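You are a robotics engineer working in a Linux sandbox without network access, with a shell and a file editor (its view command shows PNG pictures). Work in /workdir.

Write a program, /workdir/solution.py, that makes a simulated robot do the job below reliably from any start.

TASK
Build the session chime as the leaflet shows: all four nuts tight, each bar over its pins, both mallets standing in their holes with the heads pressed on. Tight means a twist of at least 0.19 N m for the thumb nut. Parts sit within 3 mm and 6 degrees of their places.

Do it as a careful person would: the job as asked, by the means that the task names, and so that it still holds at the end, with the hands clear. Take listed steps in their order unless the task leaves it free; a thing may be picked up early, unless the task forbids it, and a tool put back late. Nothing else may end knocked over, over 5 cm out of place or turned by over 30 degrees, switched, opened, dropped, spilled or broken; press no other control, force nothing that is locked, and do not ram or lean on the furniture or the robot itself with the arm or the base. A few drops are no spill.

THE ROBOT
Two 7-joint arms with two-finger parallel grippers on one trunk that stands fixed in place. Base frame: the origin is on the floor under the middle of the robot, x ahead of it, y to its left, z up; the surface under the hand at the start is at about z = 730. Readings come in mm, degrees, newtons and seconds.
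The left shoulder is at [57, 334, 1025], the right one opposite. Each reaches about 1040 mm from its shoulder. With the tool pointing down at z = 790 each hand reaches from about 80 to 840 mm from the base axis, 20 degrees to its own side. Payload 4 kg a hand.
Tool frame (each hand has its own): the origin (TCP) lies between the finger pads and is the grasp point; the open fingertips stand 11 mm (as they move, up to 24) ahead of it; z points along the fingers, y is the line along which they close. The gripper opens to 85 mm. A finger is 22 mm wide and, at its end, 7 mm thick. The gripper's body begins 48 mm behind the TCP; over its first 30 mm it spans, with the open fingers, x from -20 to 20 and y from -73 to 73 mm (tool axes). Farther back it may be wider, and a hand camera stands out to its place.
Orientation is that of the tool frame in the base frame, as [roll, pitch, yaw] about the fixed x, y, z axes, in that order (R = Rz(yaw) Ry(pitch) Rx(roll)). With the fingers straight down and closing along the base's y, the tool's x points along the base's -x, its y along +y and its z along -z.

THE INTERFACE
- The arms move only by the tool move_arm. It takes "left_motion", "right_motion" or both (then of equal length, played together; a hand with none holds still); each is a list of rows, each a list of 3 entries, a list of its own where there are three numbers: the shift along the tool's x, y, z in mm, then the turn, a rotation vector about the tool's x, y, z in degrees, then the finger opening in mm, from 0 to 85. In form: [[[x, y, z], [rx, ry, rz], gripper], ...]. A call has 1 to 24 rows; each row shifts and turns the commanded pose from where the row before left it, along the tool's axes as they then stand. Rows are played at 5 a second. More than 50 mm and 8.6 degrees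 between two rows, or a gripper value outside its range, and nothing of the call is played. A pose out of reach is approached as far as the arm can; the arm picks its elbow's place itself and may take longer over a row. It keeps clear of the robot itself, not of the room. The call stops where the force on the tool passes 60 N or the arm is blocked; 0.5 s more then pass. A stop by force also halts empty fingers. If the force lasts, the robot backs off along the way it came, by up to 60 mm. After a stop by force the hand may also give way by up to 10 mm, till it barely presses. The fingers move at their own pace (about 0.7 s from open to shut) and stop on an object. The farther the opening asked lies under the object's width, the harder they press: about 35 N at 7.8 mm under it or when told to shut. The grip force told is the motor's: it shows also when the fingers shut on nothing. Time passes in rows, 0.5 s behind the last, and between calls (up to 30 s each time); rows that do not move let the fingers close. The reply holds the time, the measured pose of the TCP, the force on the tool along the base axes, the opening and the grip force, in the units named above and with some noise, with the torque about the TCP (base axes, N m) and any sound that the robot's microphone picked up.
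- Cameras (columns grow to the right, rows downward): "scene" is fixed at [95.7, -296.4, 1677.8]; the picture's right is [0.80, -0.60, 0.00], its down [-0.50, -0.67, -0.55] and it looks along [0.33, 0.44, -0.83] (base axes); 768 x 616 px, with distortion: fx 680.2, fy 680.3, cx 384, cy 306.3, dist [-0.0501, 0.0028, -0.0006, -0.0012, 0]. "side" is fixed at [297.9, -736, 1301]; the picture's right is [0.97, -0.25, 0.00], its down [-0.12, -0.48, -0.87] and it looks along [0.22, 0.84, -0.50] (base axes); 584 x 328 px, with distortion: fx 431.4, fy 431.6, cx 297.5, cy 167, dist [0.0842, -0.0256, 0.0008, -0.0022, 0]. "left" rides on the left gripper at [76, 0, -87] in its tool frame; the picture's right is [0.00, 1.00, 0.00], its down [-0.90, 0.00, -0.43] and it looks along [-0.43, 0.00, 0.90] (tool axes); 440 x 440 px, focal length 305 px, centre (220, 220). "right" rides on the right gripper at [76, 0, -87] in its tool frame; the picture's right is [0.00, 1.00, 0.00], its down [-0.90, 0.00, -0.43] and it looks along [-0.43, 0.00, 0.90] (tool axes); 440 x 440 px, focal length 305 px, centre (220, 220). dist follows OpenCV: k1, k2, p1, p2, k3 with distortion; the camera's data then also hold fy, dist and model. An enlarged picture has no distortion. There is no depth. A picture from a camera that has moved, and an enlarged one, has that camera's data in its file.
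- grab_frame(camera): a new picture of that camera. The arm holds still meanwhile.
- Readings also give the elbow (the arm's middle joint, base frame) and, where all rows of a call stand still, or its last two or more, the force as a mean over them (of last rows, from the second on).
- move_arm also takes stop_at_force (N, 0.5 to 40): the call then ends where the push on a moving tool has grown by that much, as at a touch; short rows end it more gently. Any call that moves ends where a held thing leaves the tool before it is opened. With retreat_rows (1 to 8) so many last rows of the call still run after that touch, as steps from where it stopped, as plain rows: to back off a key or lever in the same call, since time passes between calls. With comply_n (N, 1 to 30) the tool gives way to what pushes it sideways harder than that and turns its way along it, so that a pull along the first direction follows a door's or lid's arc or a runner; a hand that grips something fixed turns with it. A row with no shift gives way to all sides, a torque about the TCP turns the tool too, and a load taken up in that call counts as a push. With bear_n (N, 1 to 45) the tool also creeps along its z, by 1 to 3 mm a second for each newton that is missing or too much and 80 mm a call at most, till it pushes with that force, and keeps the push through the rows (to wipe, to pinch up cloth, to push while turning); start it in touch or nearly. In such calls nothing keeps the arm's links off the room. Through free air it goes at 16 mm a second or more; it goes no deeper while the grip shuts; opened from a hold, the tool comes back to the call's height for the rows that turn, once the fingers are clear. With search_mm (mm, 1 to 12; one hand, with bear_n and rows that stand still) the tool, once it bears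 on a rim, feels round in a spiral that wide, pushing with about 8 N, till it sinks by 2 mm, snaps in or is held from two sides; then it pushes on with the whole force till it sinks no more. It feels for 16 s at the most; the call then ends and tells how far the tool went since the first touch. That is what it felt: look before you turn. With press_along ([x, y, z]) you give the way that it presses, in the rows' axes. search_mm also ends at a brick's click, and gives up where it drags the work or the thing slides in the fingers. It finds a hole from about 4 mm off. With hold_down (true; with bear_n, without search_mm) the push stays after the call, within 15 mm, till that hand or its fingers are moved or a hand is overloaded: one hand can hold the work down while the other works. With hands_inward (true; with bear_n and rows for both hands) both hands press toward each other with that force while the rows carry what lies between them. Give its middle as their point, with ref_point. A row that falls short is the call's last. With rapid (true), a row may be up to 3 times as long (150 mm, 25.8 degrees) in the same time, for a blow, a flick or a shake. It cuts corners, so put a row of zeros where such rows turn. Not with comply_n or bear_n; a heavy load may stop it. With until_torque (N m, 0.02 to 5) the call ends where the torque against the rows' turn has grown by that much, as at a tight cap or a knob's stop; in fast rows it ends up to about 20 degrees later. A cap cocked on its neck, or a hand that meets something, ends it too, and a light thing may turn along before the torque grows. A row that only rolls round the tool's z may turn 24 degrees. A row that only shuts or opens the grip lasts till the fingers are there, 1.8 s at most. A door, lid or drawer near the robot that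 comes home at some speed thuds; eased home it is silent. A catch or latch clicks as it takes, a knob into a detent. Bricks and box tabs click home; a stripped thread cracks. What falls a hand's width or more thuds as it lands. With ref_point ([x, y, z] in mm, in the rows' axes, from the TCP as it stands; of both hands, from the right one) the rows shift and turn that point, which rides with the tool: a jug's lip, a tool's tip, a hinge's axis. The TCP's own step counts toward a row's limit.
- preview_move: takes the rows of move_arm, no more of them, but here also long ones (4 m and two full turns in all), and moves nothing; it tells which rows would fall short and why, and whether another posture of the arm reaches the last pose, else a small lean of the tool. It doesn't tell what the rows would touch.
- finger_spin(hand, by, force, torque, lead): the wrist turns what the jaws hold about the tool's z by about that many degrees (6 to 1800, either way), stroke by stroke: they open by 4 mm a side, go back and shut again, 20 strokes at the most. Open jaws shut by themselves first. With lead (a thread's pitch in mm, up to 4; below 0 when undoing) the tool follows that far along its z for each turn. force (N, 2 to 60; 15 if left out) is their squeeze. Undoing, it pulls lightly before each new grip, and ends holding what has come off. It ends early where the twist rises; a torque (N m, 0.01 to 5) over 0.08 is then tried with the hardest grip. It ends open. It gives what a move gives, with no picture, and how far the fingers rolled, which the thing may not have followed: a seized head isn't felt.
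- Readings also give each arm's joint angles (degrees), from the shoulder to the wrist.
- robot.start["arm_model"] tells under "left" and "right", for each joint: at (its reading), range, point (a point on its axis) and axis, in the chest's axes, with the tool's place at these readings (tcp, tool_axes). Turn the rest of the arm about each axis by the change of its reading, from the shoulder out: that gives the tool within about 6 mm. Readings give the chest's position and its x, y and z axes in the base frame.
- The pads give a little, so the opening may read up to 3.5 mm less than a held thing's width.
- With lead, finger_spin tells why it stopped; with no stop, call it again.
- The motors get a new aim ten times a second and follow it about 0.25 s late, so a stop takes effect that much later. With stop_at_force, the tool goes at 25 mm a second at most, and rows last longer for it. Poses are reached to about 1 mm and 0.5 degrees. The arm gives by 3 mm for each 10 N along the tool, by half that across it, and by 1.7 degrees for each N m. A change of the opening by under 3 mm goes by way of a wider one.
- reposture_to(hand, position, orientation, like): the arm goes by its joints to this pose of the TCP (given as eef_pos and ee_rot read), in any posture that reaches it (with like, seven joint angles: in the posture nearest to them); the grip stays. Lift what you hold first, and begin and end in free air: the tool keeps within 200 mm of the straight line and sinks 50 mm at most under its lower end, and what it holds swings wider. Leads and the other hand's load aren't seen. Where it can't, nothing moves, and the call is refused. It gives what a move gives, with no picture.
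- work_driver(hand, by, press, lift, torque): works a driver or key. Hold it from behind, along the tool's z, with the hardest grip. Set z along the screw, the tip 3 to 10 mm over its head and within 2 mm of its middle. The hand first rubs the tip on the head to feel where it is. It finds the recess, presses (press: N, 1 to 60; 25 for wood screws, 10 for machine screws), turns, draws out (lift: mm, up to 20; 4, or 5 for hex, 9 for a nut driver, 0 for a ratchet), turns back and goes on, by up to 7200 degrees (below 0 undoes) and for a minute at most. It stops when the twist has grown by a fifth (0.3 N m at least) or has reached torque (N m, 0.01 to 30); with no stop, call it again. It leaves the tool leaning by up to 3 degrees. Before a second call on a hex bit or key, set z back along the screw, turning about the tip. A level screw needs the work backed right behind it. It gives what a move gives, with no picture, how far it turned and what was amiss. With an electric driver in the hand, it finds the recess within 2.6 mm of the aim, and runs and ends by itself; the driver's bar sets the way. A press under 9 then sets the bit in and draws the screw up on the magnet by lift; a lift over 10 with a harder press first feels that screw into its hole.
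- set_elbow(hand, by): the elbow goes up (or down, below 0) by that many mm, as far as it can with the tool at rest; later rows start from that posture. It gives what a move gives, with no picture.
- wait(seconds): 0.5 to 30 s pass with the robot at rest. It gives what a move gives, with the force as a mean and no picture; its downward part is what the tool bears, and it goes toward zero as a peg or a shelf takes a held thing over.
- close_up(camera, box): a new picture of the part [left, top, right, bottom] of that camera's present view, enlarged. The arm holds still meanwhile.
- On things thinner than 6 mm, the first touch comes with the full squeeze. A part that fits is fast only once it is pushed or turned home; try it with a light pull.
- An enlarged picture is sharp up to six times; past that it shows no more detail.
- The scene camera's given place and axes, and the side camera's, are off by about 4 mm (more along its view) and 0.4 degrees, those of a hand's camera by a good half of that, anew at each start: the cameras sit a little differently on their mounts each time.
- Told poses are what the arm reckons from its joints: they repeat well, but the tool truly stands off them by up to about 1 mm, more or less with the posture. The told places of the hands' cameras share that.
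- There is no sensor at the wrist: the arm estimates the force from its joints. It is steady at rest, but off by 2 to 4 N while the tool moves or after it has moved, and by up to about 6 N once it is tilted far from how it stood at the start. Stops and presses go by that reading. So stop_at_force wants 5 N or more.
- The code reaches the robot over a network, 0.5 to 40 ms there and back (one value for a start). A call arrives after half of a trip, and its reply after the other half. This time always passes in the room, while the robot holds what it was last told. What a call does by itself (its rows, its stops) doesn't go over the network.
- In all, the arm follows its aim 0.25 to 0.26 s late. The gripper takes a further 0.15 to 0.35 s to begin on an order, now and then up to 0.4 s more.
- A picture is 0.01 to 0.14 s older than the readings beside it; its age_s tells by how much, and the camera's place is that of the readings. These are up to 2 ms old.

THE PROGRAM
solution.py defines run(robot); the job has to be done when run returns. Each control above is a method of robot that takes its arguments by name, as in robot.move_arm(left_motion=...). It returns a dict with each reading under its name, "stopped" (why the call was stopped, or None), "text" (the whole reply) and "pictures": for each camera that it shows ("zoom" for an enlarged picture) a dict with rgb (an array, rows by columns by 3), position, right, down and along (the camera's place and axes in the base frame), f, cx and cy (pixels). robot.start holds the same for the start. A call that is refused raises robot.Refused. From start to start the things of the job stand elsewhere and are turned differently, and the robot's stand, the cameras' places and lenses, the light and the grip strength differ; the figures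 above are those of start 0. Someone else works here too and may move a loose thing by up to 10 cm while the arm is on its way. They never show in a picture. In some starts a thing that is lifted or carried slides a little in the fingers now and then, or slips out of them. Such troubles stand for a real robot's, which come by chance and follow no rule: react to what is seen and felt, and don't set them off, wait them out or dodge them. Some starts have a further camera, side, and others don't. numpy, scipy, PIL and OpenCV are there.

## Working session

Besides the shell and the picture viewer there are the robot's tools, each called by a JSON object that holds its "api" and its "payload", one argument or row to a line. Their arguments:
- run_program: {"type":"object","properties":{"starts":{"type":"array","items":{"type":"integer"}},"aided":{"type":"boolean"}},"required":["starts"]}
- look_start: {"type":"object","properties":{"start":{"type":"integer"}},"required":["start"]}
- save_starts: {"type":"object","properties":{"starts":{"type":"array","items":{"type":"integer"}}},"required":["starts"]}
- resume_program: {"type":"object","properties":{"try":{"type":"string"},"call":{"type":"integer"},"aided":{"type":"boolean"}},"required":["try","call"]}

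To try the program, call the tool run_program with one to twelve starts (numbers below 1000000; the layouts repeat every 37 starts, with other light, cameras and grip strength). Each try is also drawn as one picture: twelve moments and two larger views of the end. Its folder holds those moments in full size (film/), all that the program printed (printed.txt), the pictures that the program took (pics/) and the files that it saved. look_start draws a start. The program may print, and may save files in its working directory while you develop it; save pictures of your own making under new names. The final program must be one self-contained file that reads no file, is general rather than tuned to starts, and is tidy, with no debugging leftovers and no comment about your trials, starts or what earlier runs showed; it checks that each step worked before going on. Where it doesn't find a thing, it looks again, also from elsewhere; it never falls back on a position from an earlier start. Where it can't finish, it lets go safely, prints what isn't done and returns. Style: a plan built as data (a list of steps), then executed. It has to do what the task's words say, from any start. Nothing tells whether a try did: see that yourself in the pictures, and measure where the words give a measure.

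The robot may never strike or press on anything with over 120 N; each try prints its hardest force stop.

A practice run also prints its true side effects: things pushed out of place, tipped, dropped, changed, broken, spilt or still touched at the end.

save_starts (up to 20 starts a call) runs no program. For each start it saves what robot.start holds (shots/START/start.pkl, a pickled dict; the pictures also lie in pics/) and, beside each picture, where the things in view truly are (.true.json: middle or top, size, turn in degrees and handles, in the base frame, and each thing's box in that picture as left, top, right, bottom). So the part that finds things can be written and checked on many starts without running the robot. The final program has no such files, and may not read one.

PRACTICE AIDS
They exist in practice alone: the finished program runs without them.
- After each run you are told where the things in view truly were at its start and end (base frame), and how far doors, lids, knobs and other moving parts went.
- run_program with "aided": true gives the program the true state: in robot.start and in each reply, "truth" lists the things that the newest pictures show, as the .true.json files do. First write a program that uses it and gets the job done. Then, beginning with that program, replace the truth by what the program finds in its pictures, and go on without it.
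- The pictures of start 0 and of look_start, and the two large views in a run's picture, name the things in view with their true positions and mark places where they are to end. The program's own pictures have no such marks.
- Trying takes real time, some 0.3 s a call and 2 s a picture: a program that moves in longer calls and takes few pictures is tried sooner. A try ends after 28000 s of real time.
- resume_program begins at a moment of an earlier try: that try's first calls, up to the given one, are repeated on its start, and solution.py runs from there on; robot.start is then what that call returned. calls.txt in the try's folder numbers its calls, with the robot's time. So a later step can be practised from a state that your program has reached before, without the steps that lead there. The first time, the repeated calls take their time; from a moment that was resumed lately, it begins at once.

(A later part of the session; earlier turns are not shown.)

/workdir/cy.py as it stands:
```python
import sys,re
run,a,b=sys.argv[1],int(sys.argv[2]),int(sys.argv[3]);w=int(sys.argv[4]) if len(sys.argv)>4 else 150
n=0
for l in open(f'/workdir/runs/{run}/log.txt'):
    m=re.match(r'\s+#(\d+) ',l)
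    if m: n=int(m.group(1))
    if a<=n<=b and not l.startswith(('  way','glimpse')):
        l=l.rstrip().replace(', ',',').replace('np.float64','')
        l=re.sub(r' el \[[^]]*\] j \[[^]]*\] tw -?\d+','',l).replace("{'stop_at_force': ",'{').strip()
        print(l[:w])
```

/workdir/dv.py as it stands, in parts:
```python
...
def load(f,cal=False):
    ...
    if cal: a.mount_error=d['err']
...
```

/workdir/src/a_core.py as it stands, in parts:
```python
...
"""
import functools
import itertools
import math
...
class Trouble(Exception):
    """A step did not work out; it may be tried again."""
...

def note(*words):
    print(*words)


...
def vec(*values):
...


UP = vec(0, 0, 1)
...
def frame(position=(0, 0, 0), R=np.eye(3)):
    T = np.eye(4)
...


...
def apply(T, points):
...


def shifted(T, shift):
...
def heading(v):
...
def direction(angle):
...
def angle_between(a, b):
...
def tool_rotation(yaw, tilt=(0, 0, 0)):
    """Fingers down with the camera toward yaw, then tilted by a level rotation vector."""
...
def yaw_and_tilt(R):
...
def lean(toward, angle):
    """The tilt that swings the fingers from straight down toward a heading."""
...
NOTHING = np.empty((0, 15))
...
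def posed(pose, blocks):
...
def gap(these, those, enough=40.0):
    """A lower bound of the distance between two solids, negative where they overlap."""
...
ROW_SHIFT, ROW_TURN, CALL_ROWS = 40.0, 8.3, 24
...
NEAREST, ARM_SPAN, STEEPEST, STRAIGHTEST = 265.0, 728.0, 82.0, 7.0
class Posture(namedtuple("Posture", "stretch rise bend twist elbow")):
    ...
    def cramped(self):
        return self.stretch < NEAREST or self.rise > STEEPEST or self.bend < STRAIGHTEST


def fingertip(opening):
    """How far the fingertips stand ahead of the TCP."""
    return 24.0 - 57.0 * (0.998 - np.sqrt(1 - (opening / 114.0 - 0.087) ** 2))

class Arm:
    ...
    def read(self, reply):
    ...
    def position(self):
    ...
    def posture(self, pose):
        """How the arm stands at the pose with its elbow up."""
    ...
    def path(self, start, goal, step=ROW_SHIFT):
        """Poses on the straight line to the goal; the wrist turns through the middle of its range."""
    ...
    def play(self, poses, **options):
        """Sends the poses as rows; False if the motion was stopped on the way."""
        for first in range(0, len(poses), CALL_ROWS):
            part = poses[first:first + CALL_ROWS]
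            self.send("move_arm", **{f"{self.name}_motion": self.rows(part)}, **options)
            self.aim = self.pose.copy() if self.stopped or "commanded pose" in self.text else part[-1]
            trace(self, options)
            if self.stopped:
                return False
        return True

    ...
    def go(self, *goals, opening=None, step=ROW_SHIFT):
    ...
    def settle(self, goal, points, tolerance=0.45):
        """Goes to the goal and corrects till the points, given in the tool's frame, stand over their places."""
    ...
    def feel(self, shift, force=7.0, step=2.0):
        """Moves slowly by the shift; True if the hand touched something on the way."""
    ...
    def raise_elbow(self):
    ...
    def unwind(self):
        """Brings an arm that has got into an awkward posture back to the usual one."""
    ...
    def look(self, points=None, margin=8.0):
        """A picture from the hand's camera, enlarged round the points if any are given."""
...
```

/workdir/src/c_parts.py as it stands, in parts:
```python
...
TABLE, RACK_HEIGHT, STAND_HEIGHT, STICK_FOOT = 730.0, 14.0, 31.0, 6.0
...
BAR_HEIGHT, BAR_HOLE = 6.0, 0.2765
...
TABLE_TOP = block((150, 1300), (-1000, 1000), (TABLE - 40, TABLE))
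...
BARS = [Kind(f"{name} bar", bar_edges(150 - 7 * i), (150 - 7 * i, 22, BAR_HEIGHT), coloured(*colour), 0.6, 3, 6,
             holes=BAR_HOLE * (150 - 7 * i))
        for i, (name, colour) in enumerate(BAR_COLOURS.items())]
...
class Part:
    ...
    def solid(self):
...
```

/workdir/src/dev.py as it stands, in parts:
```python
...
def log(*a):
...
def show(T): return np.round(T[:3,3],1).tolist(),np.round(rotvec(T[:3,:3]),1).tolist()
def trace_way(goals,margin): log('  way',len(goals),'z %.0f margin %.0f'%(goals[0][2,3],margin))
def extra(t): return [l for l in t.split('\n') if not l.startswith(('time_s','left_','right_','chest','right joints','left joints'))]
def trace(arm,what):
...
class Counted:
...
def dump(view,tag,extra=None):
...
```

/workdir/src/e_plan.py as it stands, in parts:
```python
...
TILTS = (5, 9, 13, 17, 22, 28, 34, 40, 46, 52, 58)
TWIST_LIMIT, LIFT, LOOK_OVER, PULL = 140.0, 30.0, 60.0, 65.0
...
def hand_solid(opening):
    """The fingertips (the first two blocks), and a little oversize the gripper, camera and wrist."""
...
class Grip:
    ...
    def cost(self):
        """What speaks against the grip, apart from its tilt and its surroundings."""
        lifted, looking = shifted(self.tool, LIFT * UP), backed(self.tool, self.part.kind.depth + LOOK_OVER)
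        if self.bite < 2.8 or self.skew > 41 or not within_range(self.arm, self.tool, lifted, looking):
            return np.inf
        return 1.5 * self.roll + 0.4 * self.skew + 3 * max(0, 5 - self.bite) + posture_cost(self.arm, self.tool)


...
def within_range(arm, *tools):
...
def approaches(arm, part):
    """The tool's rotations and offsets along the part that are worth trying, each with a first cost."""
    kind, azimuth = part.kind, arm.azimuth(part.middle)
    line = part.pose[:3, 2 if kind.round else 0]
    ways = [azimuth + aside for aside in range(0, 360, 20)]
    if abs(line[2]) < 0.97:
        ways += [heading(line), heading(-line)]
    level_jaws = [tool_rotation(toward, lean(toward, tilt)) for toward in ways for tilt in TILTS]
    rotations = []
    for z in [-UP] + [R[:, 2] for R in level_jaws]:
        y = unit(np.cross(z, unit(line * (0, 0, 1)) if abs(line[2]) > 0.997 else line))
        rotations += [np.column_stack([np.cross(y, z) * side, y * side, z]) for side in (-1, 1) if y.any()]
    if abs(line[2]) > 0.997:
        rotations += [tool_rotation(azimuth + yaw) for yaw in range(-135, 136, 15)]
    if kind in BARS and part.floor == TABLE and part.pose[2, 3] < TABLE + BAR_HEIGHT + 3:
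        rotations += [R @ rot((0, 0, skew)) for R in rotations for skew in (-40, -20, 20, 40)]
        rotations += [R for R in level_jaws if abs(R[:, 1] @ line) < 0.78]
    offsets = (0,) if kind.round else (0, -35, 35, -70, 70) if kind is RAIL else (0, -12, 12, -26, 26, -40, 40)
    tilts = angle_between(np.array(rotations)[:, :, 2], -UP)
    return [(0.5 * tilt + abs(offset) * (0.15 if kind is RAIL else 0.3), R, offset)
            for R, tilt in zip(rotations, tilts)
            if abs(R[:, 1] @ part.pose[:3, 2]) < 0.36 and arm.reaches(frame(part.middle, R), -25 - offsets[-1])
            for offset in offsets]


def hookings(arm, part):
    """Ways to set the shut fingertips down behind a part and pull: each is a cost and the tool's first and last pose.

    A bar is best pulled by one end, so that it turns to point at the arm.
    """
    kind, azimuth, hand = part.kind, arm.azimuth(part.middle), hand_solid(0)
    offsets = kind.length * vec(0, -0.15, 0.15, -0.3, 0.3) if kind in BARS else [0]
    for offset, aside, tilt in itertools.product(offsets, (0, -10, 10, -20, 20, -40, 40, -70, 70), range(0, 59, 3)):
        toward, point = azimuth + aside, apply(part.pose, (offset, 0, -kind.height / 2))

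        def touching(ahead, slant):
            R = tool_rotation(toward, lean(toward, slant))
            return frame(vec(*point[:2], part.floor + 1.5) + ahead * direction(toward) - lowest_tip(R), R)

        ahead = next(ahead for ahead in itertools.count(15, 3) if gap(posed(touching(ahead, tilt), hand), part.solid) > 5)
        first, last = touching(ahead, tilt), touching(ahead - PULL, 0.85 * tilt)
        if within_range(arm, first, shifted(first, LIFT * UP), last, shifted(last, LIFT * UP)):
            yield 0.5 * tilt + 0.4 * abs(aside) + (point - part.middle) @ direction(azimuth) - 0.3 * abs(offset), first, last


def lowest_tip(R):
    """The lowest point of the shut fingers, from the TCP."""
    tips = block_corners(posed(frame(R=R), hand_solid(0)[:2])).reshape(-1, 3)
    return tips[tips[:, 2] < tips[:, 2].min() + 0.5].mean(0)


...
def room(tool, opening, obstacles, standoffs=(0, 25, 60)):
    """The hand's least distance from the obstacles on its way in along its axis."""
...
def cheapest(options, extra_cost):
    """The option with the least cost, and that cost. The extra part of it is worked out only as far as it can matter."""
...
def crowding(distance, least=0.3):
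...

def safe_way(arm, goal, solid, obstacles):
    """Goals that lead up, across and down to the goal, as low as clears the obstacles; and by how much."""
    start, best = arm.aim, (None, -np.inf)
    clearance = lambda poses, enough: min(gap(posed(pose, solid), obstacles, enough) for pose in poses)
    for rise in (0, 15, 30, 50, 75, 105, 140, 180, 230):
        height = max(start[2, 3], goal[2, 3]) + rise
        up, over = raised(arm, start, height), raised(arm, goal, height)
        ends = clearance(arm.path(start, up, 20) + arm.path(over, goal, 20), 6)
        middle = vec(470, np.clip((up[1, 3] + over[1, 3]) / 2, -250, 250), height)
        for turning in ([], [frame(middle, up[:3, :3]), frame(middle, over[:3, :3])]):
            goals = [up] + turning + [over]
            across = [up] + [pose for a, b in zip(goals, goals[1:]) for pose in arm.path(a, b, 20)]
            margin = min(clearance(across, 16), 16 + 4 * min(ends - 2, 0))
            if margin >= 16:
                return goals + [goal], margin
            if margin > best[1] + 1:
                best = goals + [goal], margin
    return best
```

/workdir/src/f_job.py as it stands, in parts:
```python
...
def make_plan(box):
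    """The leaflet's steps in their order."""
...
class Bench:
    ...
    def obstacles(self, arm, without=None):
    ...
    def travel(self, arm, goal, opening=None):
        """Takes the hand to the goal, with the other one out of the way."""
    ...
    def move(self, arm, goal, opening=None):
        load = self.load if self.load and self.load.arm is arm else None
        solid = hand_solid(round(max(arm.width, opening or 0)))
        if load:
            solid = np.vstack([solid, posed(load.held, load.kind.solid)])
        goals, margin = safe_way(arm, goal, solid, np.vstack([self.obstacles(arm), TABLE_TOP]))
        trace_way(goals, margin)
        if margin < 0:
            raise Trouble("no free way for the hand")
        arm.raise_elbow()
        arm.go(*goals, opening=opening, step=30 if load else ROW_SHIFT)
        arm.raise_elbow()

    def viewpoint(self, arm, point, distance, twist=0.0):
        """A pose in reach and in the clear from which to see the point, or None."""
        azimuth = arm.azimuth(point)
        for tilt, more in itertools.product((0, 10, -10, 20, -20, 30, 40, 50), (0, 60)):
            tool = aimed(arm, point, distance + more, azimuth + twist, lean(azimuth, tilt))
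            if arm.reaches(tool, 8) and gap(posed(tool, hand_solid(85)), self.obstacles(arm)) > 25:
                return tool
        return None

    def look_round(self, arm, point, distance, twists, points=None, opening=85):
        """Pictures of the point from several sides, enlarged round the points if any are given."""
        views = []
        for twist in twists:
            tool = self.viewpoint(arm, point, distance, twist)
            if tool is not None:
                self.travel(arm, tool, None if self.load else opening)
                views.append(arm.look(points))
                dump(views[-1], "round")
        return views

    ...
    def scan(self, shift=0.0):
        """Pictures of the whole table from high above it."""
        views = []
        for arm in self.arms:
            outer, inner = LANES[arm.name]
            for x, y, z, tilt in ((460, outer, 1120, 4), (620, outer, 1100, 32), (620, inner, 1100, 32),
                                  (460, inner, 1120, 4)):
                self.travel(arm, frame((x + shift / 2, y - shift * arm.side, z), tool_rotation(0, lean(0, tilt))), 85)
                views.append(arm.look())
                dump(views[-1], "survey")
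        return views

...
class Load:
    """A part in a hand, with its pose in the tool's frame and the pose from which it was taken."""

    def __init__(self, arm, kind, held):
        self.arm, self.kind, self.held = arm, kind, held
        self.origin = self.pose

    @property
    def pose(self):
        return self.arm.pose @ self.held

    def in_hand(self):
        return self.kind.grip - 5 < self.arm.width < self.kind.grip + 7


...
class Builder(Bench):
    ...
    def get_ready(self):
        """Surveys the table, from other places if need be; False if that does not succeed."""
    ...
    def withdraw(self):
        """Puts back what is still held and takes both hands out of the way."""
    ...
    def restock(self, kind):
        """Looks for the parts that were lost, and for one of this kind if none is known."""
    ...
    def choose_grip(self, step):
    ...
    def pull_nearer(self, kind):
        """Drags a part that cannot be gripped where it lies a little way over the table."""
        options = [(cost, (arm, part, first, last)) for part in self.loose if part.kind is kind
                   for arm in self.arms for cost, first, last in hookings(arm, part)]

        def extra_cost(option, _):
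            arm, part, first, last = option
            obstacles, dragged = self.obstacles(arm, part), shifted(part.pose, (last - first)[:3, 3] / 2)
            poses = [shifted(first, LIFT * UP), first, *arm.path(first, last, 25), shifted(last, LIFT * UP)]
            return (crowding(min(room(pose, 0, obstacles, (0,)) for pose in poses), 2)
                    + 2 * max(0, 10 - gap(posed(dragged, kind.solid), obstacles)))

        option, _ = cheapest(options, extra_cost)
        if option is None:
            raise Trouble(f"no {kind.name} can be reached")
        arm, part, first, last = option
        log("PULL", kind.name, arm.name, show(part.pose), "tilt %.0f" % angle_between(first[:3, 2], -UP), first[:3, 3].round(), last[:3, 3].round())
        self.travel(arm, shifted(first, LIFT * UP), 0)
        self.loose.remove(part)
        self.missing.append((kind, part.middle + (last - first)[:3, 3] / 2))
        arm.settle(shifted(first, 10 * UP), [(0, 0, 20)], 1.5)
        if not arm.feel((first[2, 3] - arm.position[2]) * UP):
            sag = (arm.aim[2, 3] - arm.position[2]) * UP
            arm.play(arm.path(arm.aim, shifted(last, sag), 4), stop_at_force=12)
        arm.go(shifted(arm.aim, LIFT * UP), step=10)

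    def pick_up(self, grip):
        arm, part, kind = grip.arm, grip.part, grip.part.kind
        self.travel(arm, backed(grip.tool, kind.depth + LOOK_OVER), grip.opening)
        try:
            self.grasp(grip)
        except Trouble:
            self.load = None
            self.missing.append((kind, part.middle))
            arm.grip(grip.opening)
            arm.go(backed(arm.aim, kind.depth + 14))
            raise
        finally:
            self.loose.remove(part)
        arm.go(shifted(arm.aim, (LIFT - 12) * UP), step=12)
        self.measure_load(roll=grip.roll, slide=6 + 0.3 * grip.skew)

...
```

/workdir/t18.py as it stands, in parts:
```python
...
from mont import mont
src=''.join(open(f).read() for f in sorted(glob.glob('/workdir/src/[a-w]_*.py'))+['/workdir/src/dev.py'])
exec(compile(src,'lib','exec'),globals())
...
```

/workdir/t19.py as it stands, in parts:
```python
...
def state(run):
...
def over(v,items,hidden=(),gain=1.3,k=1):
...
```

```bash
cd /workdir; grep -h "^GRIP" runs/01[48]_*/log.txt | sed -E 's/\(.*\) //' | awk '{for(i=1;i<=NF;i++){if($i=="tilt")t=$(i+1);if($i=="bite")b=$(i+1)}; if(t>6||b<4.5) print}' | cut -d' ' -f2-18 | sed -E 's/ of .*//' | sort | cut -c1-90; cat > t26.py <<'E'
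from t19 import *
for run,P in(('014_start7',None),):
    b=state(run);part=[p for p in b.loose if p.kind is BARS[-1]][0];b.loose=[part];arm=b.arms[0]
    O=b.obstacles(arm,part);R=[]
    for c,first,last in hookings(arm,part):
        poses=[shifted(first, LIFT * UP), first, *arm.path(first, last, 25), shifted(last, LIFT * UP)]
        rs=[round(float(room(p,0,O,(0,))),1) for p in poses]
        R.append((min(rs),round(c),round(angle_between(first[:3,2],-UP)),round(heading((first-last)[:3,3])),len(R),first,rs))
    R.sort(key=lambda r:r[:5]);print(run,len(R))
    for r in R[-4:]:
      tool=r[5];print(r[:4],tool[:3,3].round(),r[6],[round(float(gap(posed(tool,h[None]),O)),1) for h in hand_solid(0)],[o[:6].round().tolist() for o in O if gap(posed(tool,hand_solid(0)),o[None])<3][:5])
E
python3 t26.py
```

```text
green bar left cost 39 tilt 9 roll 8 skew 0 bite 4.3 off 0
green bar left cost 58 tilt 17 roll 17 skew 0 bite 2.9 off 0
mallet head 1 right cost 13 tilt 13 roll 0 skew 0 bite 18.0 off 0 of
mallet head 1 right cost 13 tilt 13 roll 0 skew 0 bite 18.0 off 0 of
mallet head 2 right cost 13 tilt 13 roll 0 skew 0 bite 18.0 off 0 of
mallet head 2 right cost 13 tilt 13 roll 0 skew 0 bite 18.0 off 0 of
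mallet head 2 right cost 13 tilt 13 roll 0 skew 0 bite 18.0 off 0 of
mallet head 2 right cost 16 tilt 9 roll 0 skew 0 bite 18.0 off 0 of
mallet head 2 right cost 25 tilt 17 roll 0 skew 0 bite 17.3 off 0 of
orange bar left cost 41 tilt 9 roll 9 skew 0 bite 4.3 off 0
pink bar left cost -16 tilt 40 roll 3 skew 33 bite 4.1 off 40
pink bar left cost -23 tilt 28 roll 4 skew 36 bite 2.9 off 0
pink bar left cost -24 tilt 40 roll 4 skew 0 bite 3.1 off 40
pink bar left cost -44 tilt 34 roll 0 skew 0 bite 4.6 off 0
pink bar left cost -5 tilt 34 roll 0 skew 33 bite 3.6 off 12
pink bar left cost -64 tilt 13 roll 0 skew 15 bite 4.8 off -12
pink bar left cost 10 tilt 0 roll 0 skew 0 bite 4.3 off 0
pink bar left cost 37 tilt 13 roll 0 skew 23 bite 4.8 off 0
pink bar left cost 38 tilt 17 roll 0 skew 13 bite 4.1 off 0
pink bar left cost 55 tilt 34 roll 0 skew 36 bite 3.1 off 0
pink bar left cost 59 tilt 34 roll 0 skew 18 bite 4.8 off 0
pink bar left cost 75 tilt 28 roll 4 skew 37 bite 2.9 off 0
pink bar left cost 86 tilt 17 roll 0 skew 39 bite 4.3 off 12
rail 2 left cost 33 tilt 9 roll 7 skew 0 bite 4.9 off 0
rail 2 left cost 39 tilt 13 roll 9 skew 0 bite 6.5 off 0
rail 2 left cost 50 tilt 13 roll 13 skew 0 bite 4.2 off 0
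rail 2 left cost 52 tilt 13 roll 13 skew 0 bite 3.0 off 0
rail 2 right cost 39 tilt 9 roll 8 skew 0 bite 5.7 off 0
thumb nut 4 right cost -34 tilt 22 roll 0 skew 0 bite 10.0 off 0 of
thumb nut 4 right cost 56 tilt 9 roll 0 skew 0 bite 10.0 off 0 of
thumb nut 4 right cost 60 tilt 17 roll 0 skew 0 bite 10.0 off 0 of
thumb nut 4 right cost 65 tilt 13 roll 0 skew 0 bite 10.0 off 0 of
thumb nut 4 right cost 66 tilt 17 roll 0 skew 0 bite 10.0 off 0 of
014_start7 208
(-1.9, 63, 48, -51) [916. 155. 756.] [-1.9, -1.9, 10.0, 10.0, 10.0, 10.0] [8.3, 3.8, 13.4, 4.5, 25.7, 10.5, -1.9, 32.2, 40.0, 4.0, 29.0, 40.0] [[848.0, -82.0, 863.0, 2.0, 210.0, 150.0]]
(-1.5, 64, 51, -51) [917. 154. 755.] [-1.5, -1.5, 10.0, 10.0, 10.0, 10.0] [6.6, 2.2, 12.0, 3.1, 25.2, 8.9, -1.5, 34.7, 40.0, 7.9, 34.0, 40.0] [[848.0, -82.0, 863.0, 2.0, 210.0, 150.0], [871.0, -82.0, 736.0, 100.0, 210.0, 5.0]]
(1.1, 66, 54, -51) [917. 155. 754.] [1.1, 1.1, 10.0, 10.0, 10.0, 10.0] [7.3, 2.9, 13.0, 4.0, 26.9, 7.3, 1.1, 39.3, 40.0, 14.1, 40.0, 40.0] [[848.0, -82.0, 863.0, 2.0, 210.0, 150.0], [871.0, -82.0, 736.0, 100.0, 210.0, 5.0]]
(1.3, 67, 57, -51) [918. 154. 754.] [1.4, 1.3, 10.0, 10.0, 10.0, 10.0] [5.8, 1.3, 11.6, 2.6, 26.3, 5.7, 1.4, 40.0, 40.0, 17.9, 40.0, 40.0] [[848.0, -82.0, 863.0, 2.0, 210.0, 150.0], [871.0, -82.0, 736.0, 100.0, 210.0, 5.0]]
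```

```bash
cd /workdir; cp -r src src_v2; python3 - <<'E'
p='src/e_plan.py';s=open(p).read()
old=s[s.index("def hookings(arm, part):"):s.index("def lowest_tip(R):")]
new='''def draggings(arm, part):
    """Ways to set the shut fingertips on a part and pull it: each is a cost and the tool's first and last pose.

    A long part is best pulled by one end, so that it turns to point at the arm.
    """
    kind, azimuth = part.kind, arm.azimuth(part.middle)
    offsets = [0] if kind.round else kind.length * vec(0, -0.15, 0.15, -0.41, 0.41)
    for offset, aside, veer in itertools.product(offsets, (0, -10, 10, -20, 20, -30, 30, -45, 45, -70, 70), (0, -40, 40)):
        toward, point = azimuth + aside, apply(part.pose, (offset, 0, 0))
        end = point - PULL * direction(toward + veer)
        for tilt in range(0, 59, 3):
            first, last = touching(point, toward, tilt), touching(end, toward, 0.85 * tilt)
            if within_range(arm, first, shifted(first, LIFT * UP), last, shifted(last, LIFT * UP)):
                yield 0.3 * tilt + 0.2 * abs(aside) + (end - part.middle) @ direction(azimuth) - 0.6 * abs(offset), first, last


def touching(point, toward, tilt):
    """The tool's pose that sets the lowest edge of the shut fingertips on the point."""
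    R = tool_rotation(toward, lean(toward, tilt))
    return frame(point - lowest_tip(R), R)


'''
s=s.replace(old,new)
old=s[s.index("        middle = vec(470,"):s.index("            if margin >= 16:")]
new='''        middle = vec(470, np.clip((up[1, 3] + over[1, 3]) / 2, -250, 250), height)
        for turning in ([], [frame(middle, tool_rotation(yaw_and_tilt(end[:3, :3])[0])) for end in (up, over)]):
            goals = [up] + turning + [over]
            across = [up] + [pose for a, b in zip(goals, goals[1:]) for pose in arm.path(a, b, 20)]
            if not all(arm.posture(pose).passable() for pose in across[1:]):
                continue
            margin = min(clearance(across, 16), 16 + 4 * min(ends - 2, 0))
'''
s=s.replace(old,new)
open(p,'w').write(s)
p='src/a_core.py';s=open(p).read()
s=s.replace('''self.bend < STRAIGHTEST

''','''self.bend < STRAIGHTEST

    def passable(self):
        return NEAREST - 30 < self.stretch < ARM_SPAN + 6 and self.bend > 0

''')
s=s.replace('''            self.aim = self.pose.copy() if self.stopped or "commanded pose" in self.text else part[-1]
            trace(self, options)
            if self.stopped:
                return False
''','''            self.aim = self.pose.copy() if self.stopped or "commanded pose" in self.text else part[-1]
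            trace(self, options)
            if self.stopped or "out of reach" in self.text and first + CALL_ROWS < len(poses):
                return False
''')
open(p,'w').write(s)
p='src/f_job.py';s=open(p).read()
old=s[s.index("        options = [(cost, (arm, part, first, last))"):s.index("    def pick_up(self, grip):")]
new='''        options = [(cost, (arm, part, first, last)) for part in self.loose if part.kind is kind
                   for arm in self.arms for cost, first, last in draggings(arm, part)]

        def extra_cost(option, _):
            arm, part, first, last = option
            obstacles, dragged = self.obstacles(arm, part), shifted(part.pose, (last - first)[:3, 3] * (1, 1, 0))
            poses = [shifted(first, LIFT * UP), first, *arm.path(first, last, 25), shifted(last, LIFT * UP)]
            spare = gap(posed(dragged, kind.solid), obstacles, 70)
            return (crowding(min(room(pose, 0, obstacles, (0,)) for pose in poses), 2)
                    + crowding(spare, 2) + 0.7 * (70 - spare))

        option, _ = cheapest(options, extra_cost)
        if option is None:
            raise Trouble(f"no {kind.name} can be reached")
        arm, part, first, last = option
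        log("PULL", kind.name, arm.name, show(part.pose), "tilt %.0f" % angle_between(first[:3, 2], -UP), first[:3, 3].round(), last[:3, 3].round())
        self.travel(arm, shifted(first, LIFT * UP), 0)
        self.loose.remove(part)
        self.missing.append((kind, part.middle + (last - first)[:3, 3] / 2))
        arm.settle(shifted(first, 6 * UP), [(0, 0, 20)], 1.5)
        if arm.feel(-11 * UP, step=1.5):
            pressed = (arm.position[2] - first[2, 3] - 1.5) * UP
            arm.play([shifted(pose, pressed) for pose in [first, first, *arm.path(first, last, 4), last]], stop_at_force=30)
        arm.go(shifted(arm.aim, LIFT * UP), step=10)

'''
s=s.replace(old,new)
open(p,'w').write(s)
E
python3 t25.py
cat > src/x_pink.py <<'E'

def run(robot):
    robot = Counted(robot)
    b = Builder(robot); b.get_ready()
    plan = make_plan(b.box.pose); step = plan[12]
    for k in range(3):
        try:
            b.restock(step.kind)
            g = b.choose_grip(step)
            if g and g.skew < 21 and g.bite > 3.8: break
            b.pull_nearer(step.kind)
        except Trouble as e: note(e)
    b.restock(step.kind)
    b.withdraw()
E
./mk x_pink
```

```text
014_start3 ([1000.8, 411.4, 735.9], [-0.0, 0.0, 68.5]) None
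PULL pink bar left ([1000.8, 411.4, 735.9], [-0.0, 0.0, 68.5]) tilt 54 [982. 400. 759.] [923. 416. 760.]
1.155902624130249
014_start7 ([867.9, 178.8, 736.0], [0.0, -0.0, 173.9]) (38.340382019987885, np.float64(3.12), np.float64(21.999999999999996))
PULL pink bar left ([867.9, 178.8, 736.0], [0.0, -0.0, 173.9]) tilt 33 [822. 187. 762.] [761. 203. 762.]
1.917607069015503
014_start7 ([950.0, 250.0, 736.0], [0.0, 0.0, 85.0]) None
PULL pink bar left ([950.0, 250.0, 736.0], [0.0, 0.0, 85.0]) tilt 33 [950. 294. 762.] [888. 300. 762.]
0.8783941268920898
014_start7 ([1000.0, 300.0, 736.0], [0.0, 0.0, 90.0]) None
PULL pink bar left ([1000.0, 300.0, 736.0], [0.0, 0.0, 90.0]) tilt 45 [991. 341. 761.] [932. 322. 762.]
0.8473193645477295
```

{"api": "run_program", "payload": {
  "starts": [3,7,8]
}}

```text
start 3: the program crashed; ended at 134 s after 52 calls; force stops 0; side effects: none; picture: runs/019_start3/film.png
truly, at the start (base frame, mm): sound box middle [641.0, 132.0, 758.0], turned -90.0 degrees; pin rail middle [765.0, 165.0, 743.0], turned -89.0 degrees; pin rail middle [826.0, 109.0, 743.0], turned -96.0 degrees; red bar middle [656.0, 419.0, 747.0], turned 5.0 degrees; orange bar middle [781.0, 430.0, 747.0], turned 5.0 degrees; yellow bar middle [572.0, 411.0, 747.0], turned 5.0 degrees; green bar middle [823.0, 433.0, 747.0], turned 5.0 degrees; blue bar middle [698.0, 422.0, 747.0], turned 5.0 degrees; purple bar middle [614.0, 415.0, 747.0], turned 5.0 degrees; pink bar middle [1001.0, 412.0, 733.0], turned -22.0 degrees; mallet stick middle [644.0, -154.0, 809.0], turned 78.0 degrees; mallet stick middle [693.0, -164.0, 809.0], turned 78.0 degrees; thumb nut middle [513.0, 144.0, 737.0], turned -155.0 degrees; thumb nut middle [448.0, -95.0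, 737.0], turned -149.0 degrees; thumb nut middle [839.0, -109.0, 737.0], turned -52.0 degrees; thumb nut middle [773.0, -188.0, 737.0], turned -89.0 degrees
truly, at the end (base frame, mm): sound box middle [641.0, 132.0, 758.0], turned -90.0 degrees; pin rail middle [765.0, 165.0, 743.0], turned -89.0 degrees; pin rail middle [826.0, 109.0, 743.0], turned -96.0 degrees; red bar middle [656.0, 419.0, 747.0], turned 5.0 degrees; orange bar middle [781.0, 430.0, 747.0], turned 5.0 degrees; yellow bar middle [572.0, 411.0, 747.0], turned 5.0 degrees; green bar middle [823.0, 433.0, 747.0], turned 5.0 degrees; blue bar middle [698.0, 422.0, 747.0], turned 5.0 degrees; purple bar middle [614.0, 415.0, 747.0], turned 5.0 degrees; pink bar middle [1001.0, 412.0, 733.0], turned -22.0 degrees; mallet stick middle [644.0, -154.0, 809.0], turned 78.0 degrees; mallet stick middle [693.0, -164.0, 809.0], turned 78.0 degrees; thumb nut middle [513.0, 144.0, 737.0], turned -155.0 degrees; thumb nut middle [448.0, -95.0, 737.0], turned -149.0 degrees; thumb nut middle [839.0, -109.0, 737.0], turned -52.0 degrees; thumb nut middle [773.0, -188.0, 737.0], turned -89.0 degrees
#52 no free way for the hand
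#52 no free way for the hand
Traceback (most recent call last):
  File "solution.py", line 2011, in run
    b.restock(step.kind)
    ~~~~~~~~~^^^^^^^^^^^
  File "solution.py", line 1650, in restock
    self.search(*self.missing.pop())
    ~~~~~~~~~~~^^^^^^^^^^^^^^^^^^^^^
  File "solution.py", line 1487, in search
    views = self.look_round(self.nearest_arm(point), point, 400, (-100, 0, 100))
  File "solution.py", line 1414, in look_round
    self.travel(arm, tool, None if self.load else opening)
    ~~~~~~~~~~~^^^^^^^^^^^^^^^^^^^^^^^^^^^^^^^^^^^^^^^^^^^
  File "solution.py", line 1384, in travel
    self.move(arm, goal, opening)
    ~~~~~~~~~^^^^^^^^^^^^^^^^^^^^
  File "solution.py", line 1394, in move
    raise Trouble("no free way for the hand")
<run_path>.Trouble: no free way for the hand

start 7: the program ran to its end; ended at 278 s after 103 calls; force stops 0; side effects: none; picture: runs/019_start7/film.png
truly, at the start (base frame, mm): sound box middle [537.0, -34.0, 758.0], turned -90.0 degrees; pin rail middle [673.0, 34.0, 743.0], turned -88.0 degrees; pin rail middle [721.0, -62.0, 743.0], turned -90.0 degrees; red bar middle [529.0, 303.0, 747.0], turned -3.0 degrees; orange bar middle [655.0, 298.0, 747.0], turned -3.0 degrees; yellow bar middle [445.0, 307.0, 747.0], turned -3.0 degrees; green bar middle [697.0, 296.0, 747.0], turned -3.0 degrees; blue bar middle [571.0, 302.0, 747.0], turned -3.0 degrees; purple bar middle [487.0, 305.0, 747.0], turned -3.0 degrees; pink bar middle [869.0, 180.0, 733.0], turned 84.0 degrees; mallet stick middle [630.0, -288.0, 809.0], turned 96.0 degrees; mallet stick middle [679.0, -283.0, 809.0], turned 96.0 degrees; thumb nut middle [623.0, -393.0, 737.0], turned -76.0 degrees; thumb nut middle [542.0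, -278.0, 737.0], turned -69.0 degrees; thumb nut middle [315.0, -171.0, 737.0], turned -76.0 degrees; thumb nut middle [381.0, -58.0, 737.0], turned 34.0 degrees
truly, at the end (base frame, mm): sound box middle [537.0, -34.0, 758.0], turned -90.0 degrees; pin rail middle [673.0, 34.0, 743.0], turned -88.0 degrees; pin rail middle [721.0, -62.0, 743.0], turned -90.0 degrees; red bar middle [529.0, 303.0, 747.0], turned -3.0 degrees; orange bar middle [655.0, 298.0, 747.0], turned -3.0 degrees; yellow bar middle [445.0, 307.0, 747.0], turned -3.0 degrees; green bar middle [697.0, 296.0, 747.0], turned -3.0 degrees; blue bar middle [571.0, 302.0, 747.0], turned -3.0 degrees; purple bar middle [487.0, 305.0, 747.0], turned -3.0 degrees; pink bar middle [868.0, 180.0, 733.0], turned 84.0 degrees; mallet stick middle [630.0, -288.0, 809.0], turned 96.0 degrees; mallet stick middle [679.0, -283.0, 809.0], turned 96.0 degrees; thumb nut middle [623.0, -393.0, 737.0], turned -76.0 degrees; thumb nut middle [542.0, -278.0, 737.0], turned -69.0 degrees; thumb nut middle [315.0, -171.0, 737.0], turned -76.0 degrees; thumb nut middle [381.0, -58.0, 737.0], turned 34.0 degrees

start 8: the program ran to its end; ended at 242 s after 93 calls; force stops 0; side effects: none; picture: runs/019_start8/film.png
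truly, at the start (base frame, mm): sound box middle [395.0, 69.0, 758.0], turned 49.0 degrees; pin rail middle [634.0, 136.0, 743.0], turned 75.0 degrees; pin rail middle [734.0, 47.0, 743.0], turned -88.0 degrees; red bar middle [545.0, 388.0, 747.0], turned 19.0 degrees; orange bar middle [664.0, 429.0, 747.0], turned 19.0 degrees; yellow bar middle [465.0, 361.0, 747.0], turned 19.0 degrees; green bar middle [704.0, 442.0, 747.0], turned 19.0 degrees; blue bar middle [585.0, 402.0, 747.0], turned 19.0 degrees; purple bar middle [505.0, 375.0, 747.0], turned 19.0 degrees; pink bar middle [841.0, 376.0, 733.0], turned 152.0 degrees; mallet stick middle [573.0, -172.0, 809.0], turned 91.0 degrees; mallet stick middle [623.0, -172.0, 809.0], turned 91.0 degrees; thumb nut middle [467.0, -273.0, 737.0], turned 35.0 degrees; thumb nut middle [748.0, -264.0, 737.0], turned -147.0 degrees; thumb nut middle [669.0, -300.0, 737.0], turned 152.0 degrees; thumb nut middle [515.0, -190.0, 737.0], turned -140.0 degrees
truly, at the end (base frame, mm): sound box middle [395.0, 69.0, 758.0], turned 49.0 degrees; pin rail middle [634.0, 136.0, 743.0], turned 75.0 degrees; pin rail middle [734.0, 47.0, 743.0], turned -88.0 degrees; red bar middle [545.0, 388.0, 747.0], turned 19.0 degrees; orange bar middle [664.0, 429.0, 747.0], turned 19.0 degrees; yellow bar middle [465.0, 361.0, 747.0], turned 19.0 degrees; green bar middle [704.0, 442.0, 747.0], turned 19.0 degrees; blue bar middle [585.0, 402.0, 747.0], turned 19.0 degrees; purple bar middle [505.0, 375.0, 747.0], turned 19.0 degrees; pink bar middle [776.0, 377.0, 733.0], turned 152.0 degrees; mallet stick middle [573.0, -172.0, 809.0], turned 91.0 degrees; mallet stick middle [623.0, -172.0, 809.0], turned 91.0 degrees; thumb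 nut middle [467.0, -273.0, 737.0], turned 35.0 degrees; thumb nut middle [748.0, -264.0, 737.0], turned -147.0 degrees; thumb nut middle [669.0, -300.0, 737.0], turned 152.0 degrees; thumb nut middle [515.0, -190.0, 737.0], turned -140.0 degrees
```

```bash
cd /workdir; python3 cy.py 019_start3 46 52;python3 cy.py 019_start7 46 53 ; grep -E "PULL|LOCATE" runs/019_start7/log.txt | cut -c1-150;  python3 cy.py 019_start8 44 52; grep -E "PULL|LOCATE|GRIP" runs/019_start8/log.txt | cut -c1-150
```

```text
#46 l [639.4,-19.5,956.3] yaw -111.1 tilt 0.0 F [-0.1,-1.9,-2.5] w 40.0
calibration left [[0.87,0.84,0.91,0.84],[0.35,0.31,0.49,0.4]]
box right ([641.5,132.8,765.7],[0.0,0.0,-90.2]) bias [ 0.07  0.3  -0.3 ]
box left ([641.4,132.2,765.8],[0.0,0.0,-90.2]) bias [-0.07 -0.3  -0.22]
stock 17 [('nut',448,-95,745,0.89),('purp',614,414,750,0.87),('nut',839,-109,745,0.86),('nut',513,144,745,0.86),('red ',656,418,750,0.84),('yell',572,
PULL pink bar left ([1000.5,411.2,735.9],[-0.0,0.0,68.4]) tilt 54 [982. 400. 759.] [923. 416. 760.]
#49 l [983.2,398.8,789.1] yaw -15.6 tilt 54.0 F [-0.3,-2.3,-1.3] w 0.0
#50 l [982.4,399.7,765.0] yaw -15.6 tilt 53.9 F [0.8,-3.5,-0.8] w 0.0
#51 l [983.2,400.2,758.7] yaw -15.5 tilt 54.3 F [-0.6,-2.7,3.5] w 0.0 {7.0}
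#52 l [982.4,400.0,784.6] yaw -15.6 tilt 53.9 F [-1.3,-2.5,-2.3] w 0.0
NOTE no free way for the hand
NOTE no free way for the hand
#46 l [512.0,-161.9,954.1] yaw -127.3 tilt 10.2 F [-0.4,-1.1,-0.7] w 39.6
calibration left [[0.84,0.65,0.82,0.79],[0.33,0.23,0.46,0.39]]
box right ([537.2,-34.0,765.2],[0.0,0.0,-90.2]) bias [ 0.04  0.06 -0.77]
box left ([537.1,-34.1,765.7],[-0.0,0.0,-90.3]) bias [-0.04 -0.06 -0.27]
stock 17 [('nut',623,-394,745,0.89),('nut',542,-278,745,0.87),('nut',381,-59,745,0.84),('nut',315,-171,745,0.83),('purp',486,305,750,0.81),('yell',445
GRIP pink bar left ([868.2,178.7,736.3],[0.0,-0.0,173.8]) cost 71 tilt 28 roll 4 skew 37 bite 2.9 off 12 of 3885
PULL pink bar left ([868.2,178.7,736.3],[0.0,-0.0,173.8]) tilt 33 [822. 187. 762.] [761. 203. 763.]
#49 l [822.2,185.8,792.4] yaw -56.0 tilt 32.7 F [-0.7,0.0,-0.8] w 0.0
#50 l [821.6,186.5,769.0] yaw -56.0 tilt 32.7 F [-0.9,0.1,0.5] w 0.0
#51 l [822.5,186.6,762.0] yaw -56.0 tilt 32.9 F [-2.7,0.8,4.7] w 0.0 {7.0}
#52 l [822.1,185.8,788.0] yaw -55.9 tilt 32.7 F [-1.0,0.1,-0.6] w 0.0
#53 l [726.8,175.8,1007.8] yaw -110.8 tilt 20.0 F [0.0,-1.1,0.3] w 85.2
PULL pink bar left ([868.2, 178.7, 736.3], [0.0, -0.0, 173.8]) tilt 33 [822. 187. 762.] [761. 203. 763.]
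LOCATE pink bar 0.92 ([868.4, 179.5, 736.5], [0.5, -0.5, 173.7]) middle [868.4 179.5 733.5] tilt 0
PULL pink bar left ([868.4, 179.5, 736.5], [0.5, -0.5, 173.7]) tilt 33 [822. 187. 763.] [761. 203. 763.]
LOCATE pink bar 0.91 ([868.4, 179.4, 736.6], [0.5, -0.3, 173.7]) middle [868.4 179.4 733.6] tilt 0
PULL pink bar left ([868.4, 179.4, 736.6], [0.5, -0.3, 173.7]) tilt 33 [822. 187. 763.] [761. 203. 763.]
LOCATE pink bar 0.91 ([868.1, 179.5, 736.2], [0.3, -0.2, 173.8]) middle [868.1 179.5 733.2] tilt 0
#44 l [299.8,-41.4,958.8] yaw 22.0 tilt 0.2 F [-1.1,-3.3,-0.7] w 40.3
#46 l [496.9,185.4,958.3] yaw 60.9 tilt 0.1 F [-0.7,-1.8,-1.0] w 40.3
#48 l [493.4,180.2,958.3] yaw -99.2 tilt 0.2 F [-0.5,-1.9,-1.5] w 40.3
#49 l [493.3,180.1,958.2] yaw -99.1 tilt 0.2 F [0.1,-1.6,-1.1] w 40.3
calibration left [[0.81,0.92,0.77,0.83],[0.27,0.35,0.42,0.48]]
box right ([395.5,70.4,766.6],[0.0,-0.0,48.5]) bias [0.16 0.82 0.62]
box left ([395.2,68.8,766.1],[0.0,-0.0,48.5]) bias [-0.16 -0.82  0.11]
stock 17 [('nut',749,-263,745,0.89),('nut',468,-272,745,0.87),('nut',516,-189,745,0.87),('pink',842,375,736,0.84),('purp',506,375,749,0.83),('nut',669
GRIP pink bar left ([842.5,375.3,735.8],[0.0,-0.0,62.2]) cost 42 tilt 17 roll 0 skew 39 bite 4.3 off 12 of 5390
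PULL pink bar left ([842.5,375.3,735.8],[0.0,-0.0,62.2]) tilt 33 [819. 339. 762.] [756. 339. 762.]
#52 l [818.7,338.3,792.1] yaw -42.1 tilt 32.9 F [-1.8,-2.1,-1.0] w 0.0
GRIP pink bar left ([842.5, 375.3, 735.8], [0.0, -0.0, 62.2]) cost 42 tilt 17 roll 0 skew 39 bite 4.3 off 12 of 5390
PULL pink bar left ([842.5, 375.3, 735.8], [0.0, -0.0, 62.2]) tilt 33 [819. 339. 762.] [756. 339. 762.]
LOCATE pink bar 0.85 ([842.0, 375.6, 736.7], [0.5, 0.4, 62.0]) middle [842.  375.6 733.7] tilt 1
GRIP pink bar left ([842.0, 375.6, 736.7], [0.5, 0.4, 62.0]) cost -60 tilt 17 roll 0 skew 39 bite 5.3 off 0 of 5376
PULL pink bar left ([842.0, 375.6, 736.7], [0.5, 0.4, 62.0]) tilt 33 [818. 339. 763.] [755. 340. 763.]
LOCATE pink bar 0.83 ([777.5, 377.5, 736.7], [0.3, 0.0, 61.5]) middle [777.5 377.5 733.7] tilt 0
GRIP pink bar left ([777.5, 377.5, 736.7], [0.3, 0.0, 61.5]) cost -85 tilt 9 roll 0 skew 0 bite 5.0 off 0 of 8736
```

```bash
cd /workdir; python3 - <<'E'
p='src/e_plan.py';s=open(p).read()
old=s[s.index("def draggings(arm, part):"):s.index("def touching(")]
new='''def pullings(arm, part):
    """Ways to pull a part over the table with the shut fingertips: each is a cost and the tool's first and last pose.

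    Fingertips that press on top of the part shift it. Hooked behind one end of a bar, they turn it toward the arm.
    """
    kind, azimuth, hand = part.kind, arm.azimuth(part.middle), hand_solid(0)
    across = abs(part.pose[:3, 0] @ direction(azimuth + 90))
    spots = [(0, False)] + [(share * kind.length, False) for share in (-0.41, -0.17, 0.17, 0.41) if not kind.round]
    spots += [(share * kind.length, True) for share in (-0.3, 0.3) if kind in BARS and across > 0.4]
    for (offset, hooked), aside, tilt in itertools.product(spots, (0, -10, 10, -20, 20, -30, 30, -45, 45, -70, 70), (0, *TILTS)):
        toward, point = azimuth + aside, apply(part.pose, (offset, 0, hooked * (1.5 - kind.height)))
        while hooked and gap(posed(touching(point, toward, tilt), hand), part.solid) < 5:
            point = point + 3 * direction(toward)
        first = touching(point, toward, tilt)
        if within_range(arm, first, shifted(first, LIFT * UP)) and gap(posed(first, hand), part.solid[1:]) > 1:
            for pull in [-PULL * direction(toward + veer) for veer in ([0] if hooked else [0, -40, 40])]:
                last = touching(point + pull, toward, 0.85 * tilt)
                gain = (apply(part.pose, (offset, 0, 0)) + pull - part.middle) @ direction(azimuth)
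                if within_range(arm, last, shifted(last, LIFT * UP)):
                    yield 0.3 * tilt + 0.2 * abs(aside) + gain - 60 * hooked * across, first, last


'''
s=s.replace(old,new)
s=s.replace("if self.bite < 2.8 or self.skew > 41 or","if self.bite < (3.6 if self.part.kind in BARS and self.part.on_table else 2.8) or self.skew > 25 or")
s=s.replace("if kind in BARS and part.floor == TABLE and part.pose[2, 3] < TABLE + BAR_HEIGHT + 3:","if kind in BARS and part.on_table:")
s=s.replace("for skew in (-40, -20, 20, 40)]","for skew in (-22, -11, 11, 22)]").replace("abs(R[:, 1] @ line) < 0.78]","abs(R[:, 1] @ line) < 0.43]")
s=s.replace("(0, -12, 12, -26, 26, -40, 40)","(0, -12, 12, -26, 26)")
s=s.replace("def safe_way(arm, goal, solid, obstacles):\n    \"\"\"Goals that lead up, across and down to the goal, as low as clears the obstacles; and by how much.\"\"\"",
 "def safe_way(arm, goal, leaving, solid, obstacles):\n    \"\"\"Goals that lead up, across and down to the goal, as low as clears the obstacles; and by how much.\n\n    The hand has the first of the two shapes on the way up, and the second from there on.\n    \"\"\"")
s=s.replace("clearance = lambda poses, enough: min(gap(posed(pose, solid), obstacles, enough) for pose in poses)","clearance = lambda poses, shape, enough: min(gap(posed(pose, shape), obstacles, enough) for pose in poses)")
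s=s.replace("ends = clearance(arm.path(start, up, 20) + arm.path(over, goal, 20), 6)","ends = min(clearance(arm.path(start, up, 20), leaving, 6), clearance(arm.path(over, goal, 20), solid, 6))")
s=s.replace("clearance(across, 16)","clearance(across, solid, 16)")
open(p,'w').write(s)

p='src/c_parts.py';s=open(p).read()
s=s.replace('''    @property
    def floor(self):''','''    @property
    def on_table(self):
        """Whether it lies the right way up on the table itself."""
        return self.pose[2, 2] > 0.99 and self.pose[2, 3] < TABLE + self.kind.height + 3

    @property
    def floor(self):''')
open(p,'w').write(s)

p='src/a_core.py';s=open(p).read()
s=s.replace('''def note(*words):''','''class NoWay(Trouble):
    """The hand cannot get to a pose from where it stands."""


def note(*words):''')
open(p,'w').write(s)

p='src/f_job.py';s=open(p).read()
old=s[s.index("        load = self.load if self.load and self.load.arm is arm else None"):s.index("    def viewpoint(")]
new='''        load = self.load if self.load and self.load.arm is arm else None
        carried, step = (posed(load.held, load.kind.solid), 30) if load else (NOTHING, ROW_SHIFT)
        widest = max(arm.width, opening or 0)
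        shapes = [np.vstack([hand_solid(round(width)), carried]) for width in (arm.width, widest)]
        goals, margin = safe_way(arm, goal, *shapes, np.vstack([self.obstacles(arm), TABLE_TOP]))
        trace_way(goals, margin)
        if margin < 0:
            raise NoWay("there is no free way for the hand")
        arm.raise_elbow()
        if widest > arm.width + 5 and arm.position[2] < TABLE + 200:
            arm.go(goals.pop(0))
        arm.go(*goals, opening=opening, step=step)
        arm.raise_elbow()

'''
s=s.replace(old,new)
s=s.replace('''            if tool is not None:
                self.travel(arm, tool, None if self.load else opening)
                views.append(arm.look(points))
                dump(views[-1], "round")
''','''            with contextlib.suppress(NoWay):
                if tool is not None:
                    self.travel(arm, tool, None if self.load else opening)
                    views.append(arm.look(points))
                    dump(views[-1], "round")
''')
s=s.replace('''for part in self.loose if part.kind is kind
                   for arm in self.arms for cost, first, last in draggings(arm, part)]''','''for part in self.loose if part.kind is kind and part.on_table
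                   for arm in self.arms for cost, first, last in pullings(arm, part)]''')
s=s.replace("if arm.feel(-11 * UP, step=1.5):\n            pressed = (arm.position[2] - first[2, 3] - 1.5) * UP\n            arm.play([shifted(pose, pressed) for pose in [first, first, *arm.path(first, last, 4), last]], stop_at_force=30)\n",
"hooked = first[2, 3] + lowest_tip(first[:3, :3])[2] < TABLE + 3\n        touched = arm.feel((first[2, 3] - arm.position[2] - (0 if hooked else 11)) * UP, step=1.5)\n        if touched != hooked:\n            pressed = (arm.position[2] - first[2, 3] - 1.5) * touched * UP\n            arm.play([shifted(pose, pressed) for pose in [first, first, *arm.path(first, last, 4), last]], stop_at_force=30)\n")
s=s.replace('''        for arm in self.arms:
            arm.unwind()
        if isinstance(trouble, BoxMoved):''','''        for arm in self.arms:
            if isinstance(trouble, NoWay) and arm.position[2] < TABLE + 200:
                arm.feel(-40 * arm.aim[:3, 2], step=4)
            arm.unwind()
        if isinstance(trouble, BoxMoved):''')
open(p,'w').write(s)
p='src/a_core.py';s=open(p).read()
s=s.replace("import functools\n","import contextlib\nimport functools\n")
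open(p,'w').write(s)
p='src/dev.py';s=open(p).read()
s=s.replace("log('  way',len(goals),'z %.0f margin %.0f'%(goals[0][2,3],margin))","log('  way',*((len(goals),'z %.0f margin %.0f'%(goals[0][2,3],margin)) if goals else ['NONE']))")
open(p,'w').write(s)
E
python3 t25.py; python3 cy.py 018_start9 228 240 | grep -v "^#2[23][0-5] "; python3 cy.py 018_start10 78 86
```

```text
014_start3 ([1000.8, 411.4, 735.9], [-0.0, 0.0, 68.5]) None
PULL pink bar left ([1000.8, 411.4, 735.9], [-0.0, 0.0, 68.5]) tilt 58 [1037.  444.  753.] [976. 439. 755.]
1.3366343975067139
014_start7 ([867.9, 178.8, 736.0], [0.0, -0.0, 173.9]) None
PULL pink bar left ([867.9, 178.8, 736.0], [0.0, -0.0, 173.9]) tilt 34 [822. 187. 762.] [760. 203. 762.]
1.5563528537750244
014_start7 ([950.0, 250.0, 736.0], [0.0, 0.0, 85.0]) None
PULL pink bar left ([950.0, 250.0, 736.0], [0.0, 0.0, 85.0]) tilt 40 [970. 281. 757.] [908. 287. 757.]
1.2542593479156494
014_start7 ([1000.0, 300.0, 736.0], [0.0, 0.0, 90.0]) None
PULL pink bar left ([1000.0, 300.0, 736.0], [0.0, 0.0, 90.0]) tilt 52 [1018.  335.  755.] [957. 326. 756.]
1.1914548873901367
#228 r [780.0,-265.8,930.2] yaw 59.3 tilt 16.1 F [1.3,-1.1,-1.1] w 43.6
#229 r [790.1,-272.7,824.4] yaw 66.7 tilt 16.9 F [1.5,-1.0,-1.0] w 43.6
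sight 0.96 ([-0.2,-0.2,0.3],[-0.0,0.0,-0.0])
sight 0.96 ([-0.0,-0.1,0.3],[0.0,-0.0,-0.0])
sight 0.83 ([-0.1,0.2,-0.1],[0.0,-0.0,0.0])
#237 r [797.5,-255.3,757.8] yaw 66.6 tilt 17.3 F [0.3,-0.8,-1.6] w 24.8
#238 r [797.4,-255.2,769.9] yaw 66.6 tilt 17.3 F [0.5,0.0,-2.6] w 24.8 {20}
#239 r [797.2,-255.3,788.3] yaw 66.6 tilt 17.3 F [1.0,0.4,-1.3] w 0.0
NOTE thumb nut 4: the part slipped out
#240 r [749.9,-283.0,1022.0] yaw -63.1 tilt 10.1 F [2.7,-0.1,-0.6] w 85.1
#79 l [776.4,36.9,783.0] yaw -87.8 tilt 13.1 F [-0.8,0.1,-1.0] w 29.3
#80 l [779.5,33.7,758.8] yaw -87.8 tilt 13.0 F [-1.5,1.8,1.0] w 29.3 {7.0}
sight 0.80 ([-0.0,-0.1,-0.0],[0.0,0.0,0.1])
#82 l [780.8,33.6,759.3] yaw -87.3 tilt 13.1 F [-0.2,0.7,0.8] w 20.7
#83 l [779.9,33.7,770.3] yaw -87.4 tilt 13.1 F [-1.5,1.0,-0.2] w 20.7 {20}
#84 l [779.6,33.7,789.2] yaw -87.4 tilt 13.1 F [-2.1,-0.4,-0.6] w 20.7
held 0.33 ([0.3,0.2,-0.2],[5.1,-0.4,0.1]) H [-9.1,-0.9,15.2]
held 0.49 ([-7.8,1.0,6.2],[-2.3,-10.9,0.0]) H [-16.4,-0.6,20.2]
NOTE rail 2: cannot tell how the part lies in the hand
SET DOWN ([390.0,30.0,742.0],[0.0,-0.0,70.8]) upright
#86 l [383.4,25.4,779.9] yaw -110.5 tilt 13.0 F [-0.5,-0.1,-0.6] w 20.7
```

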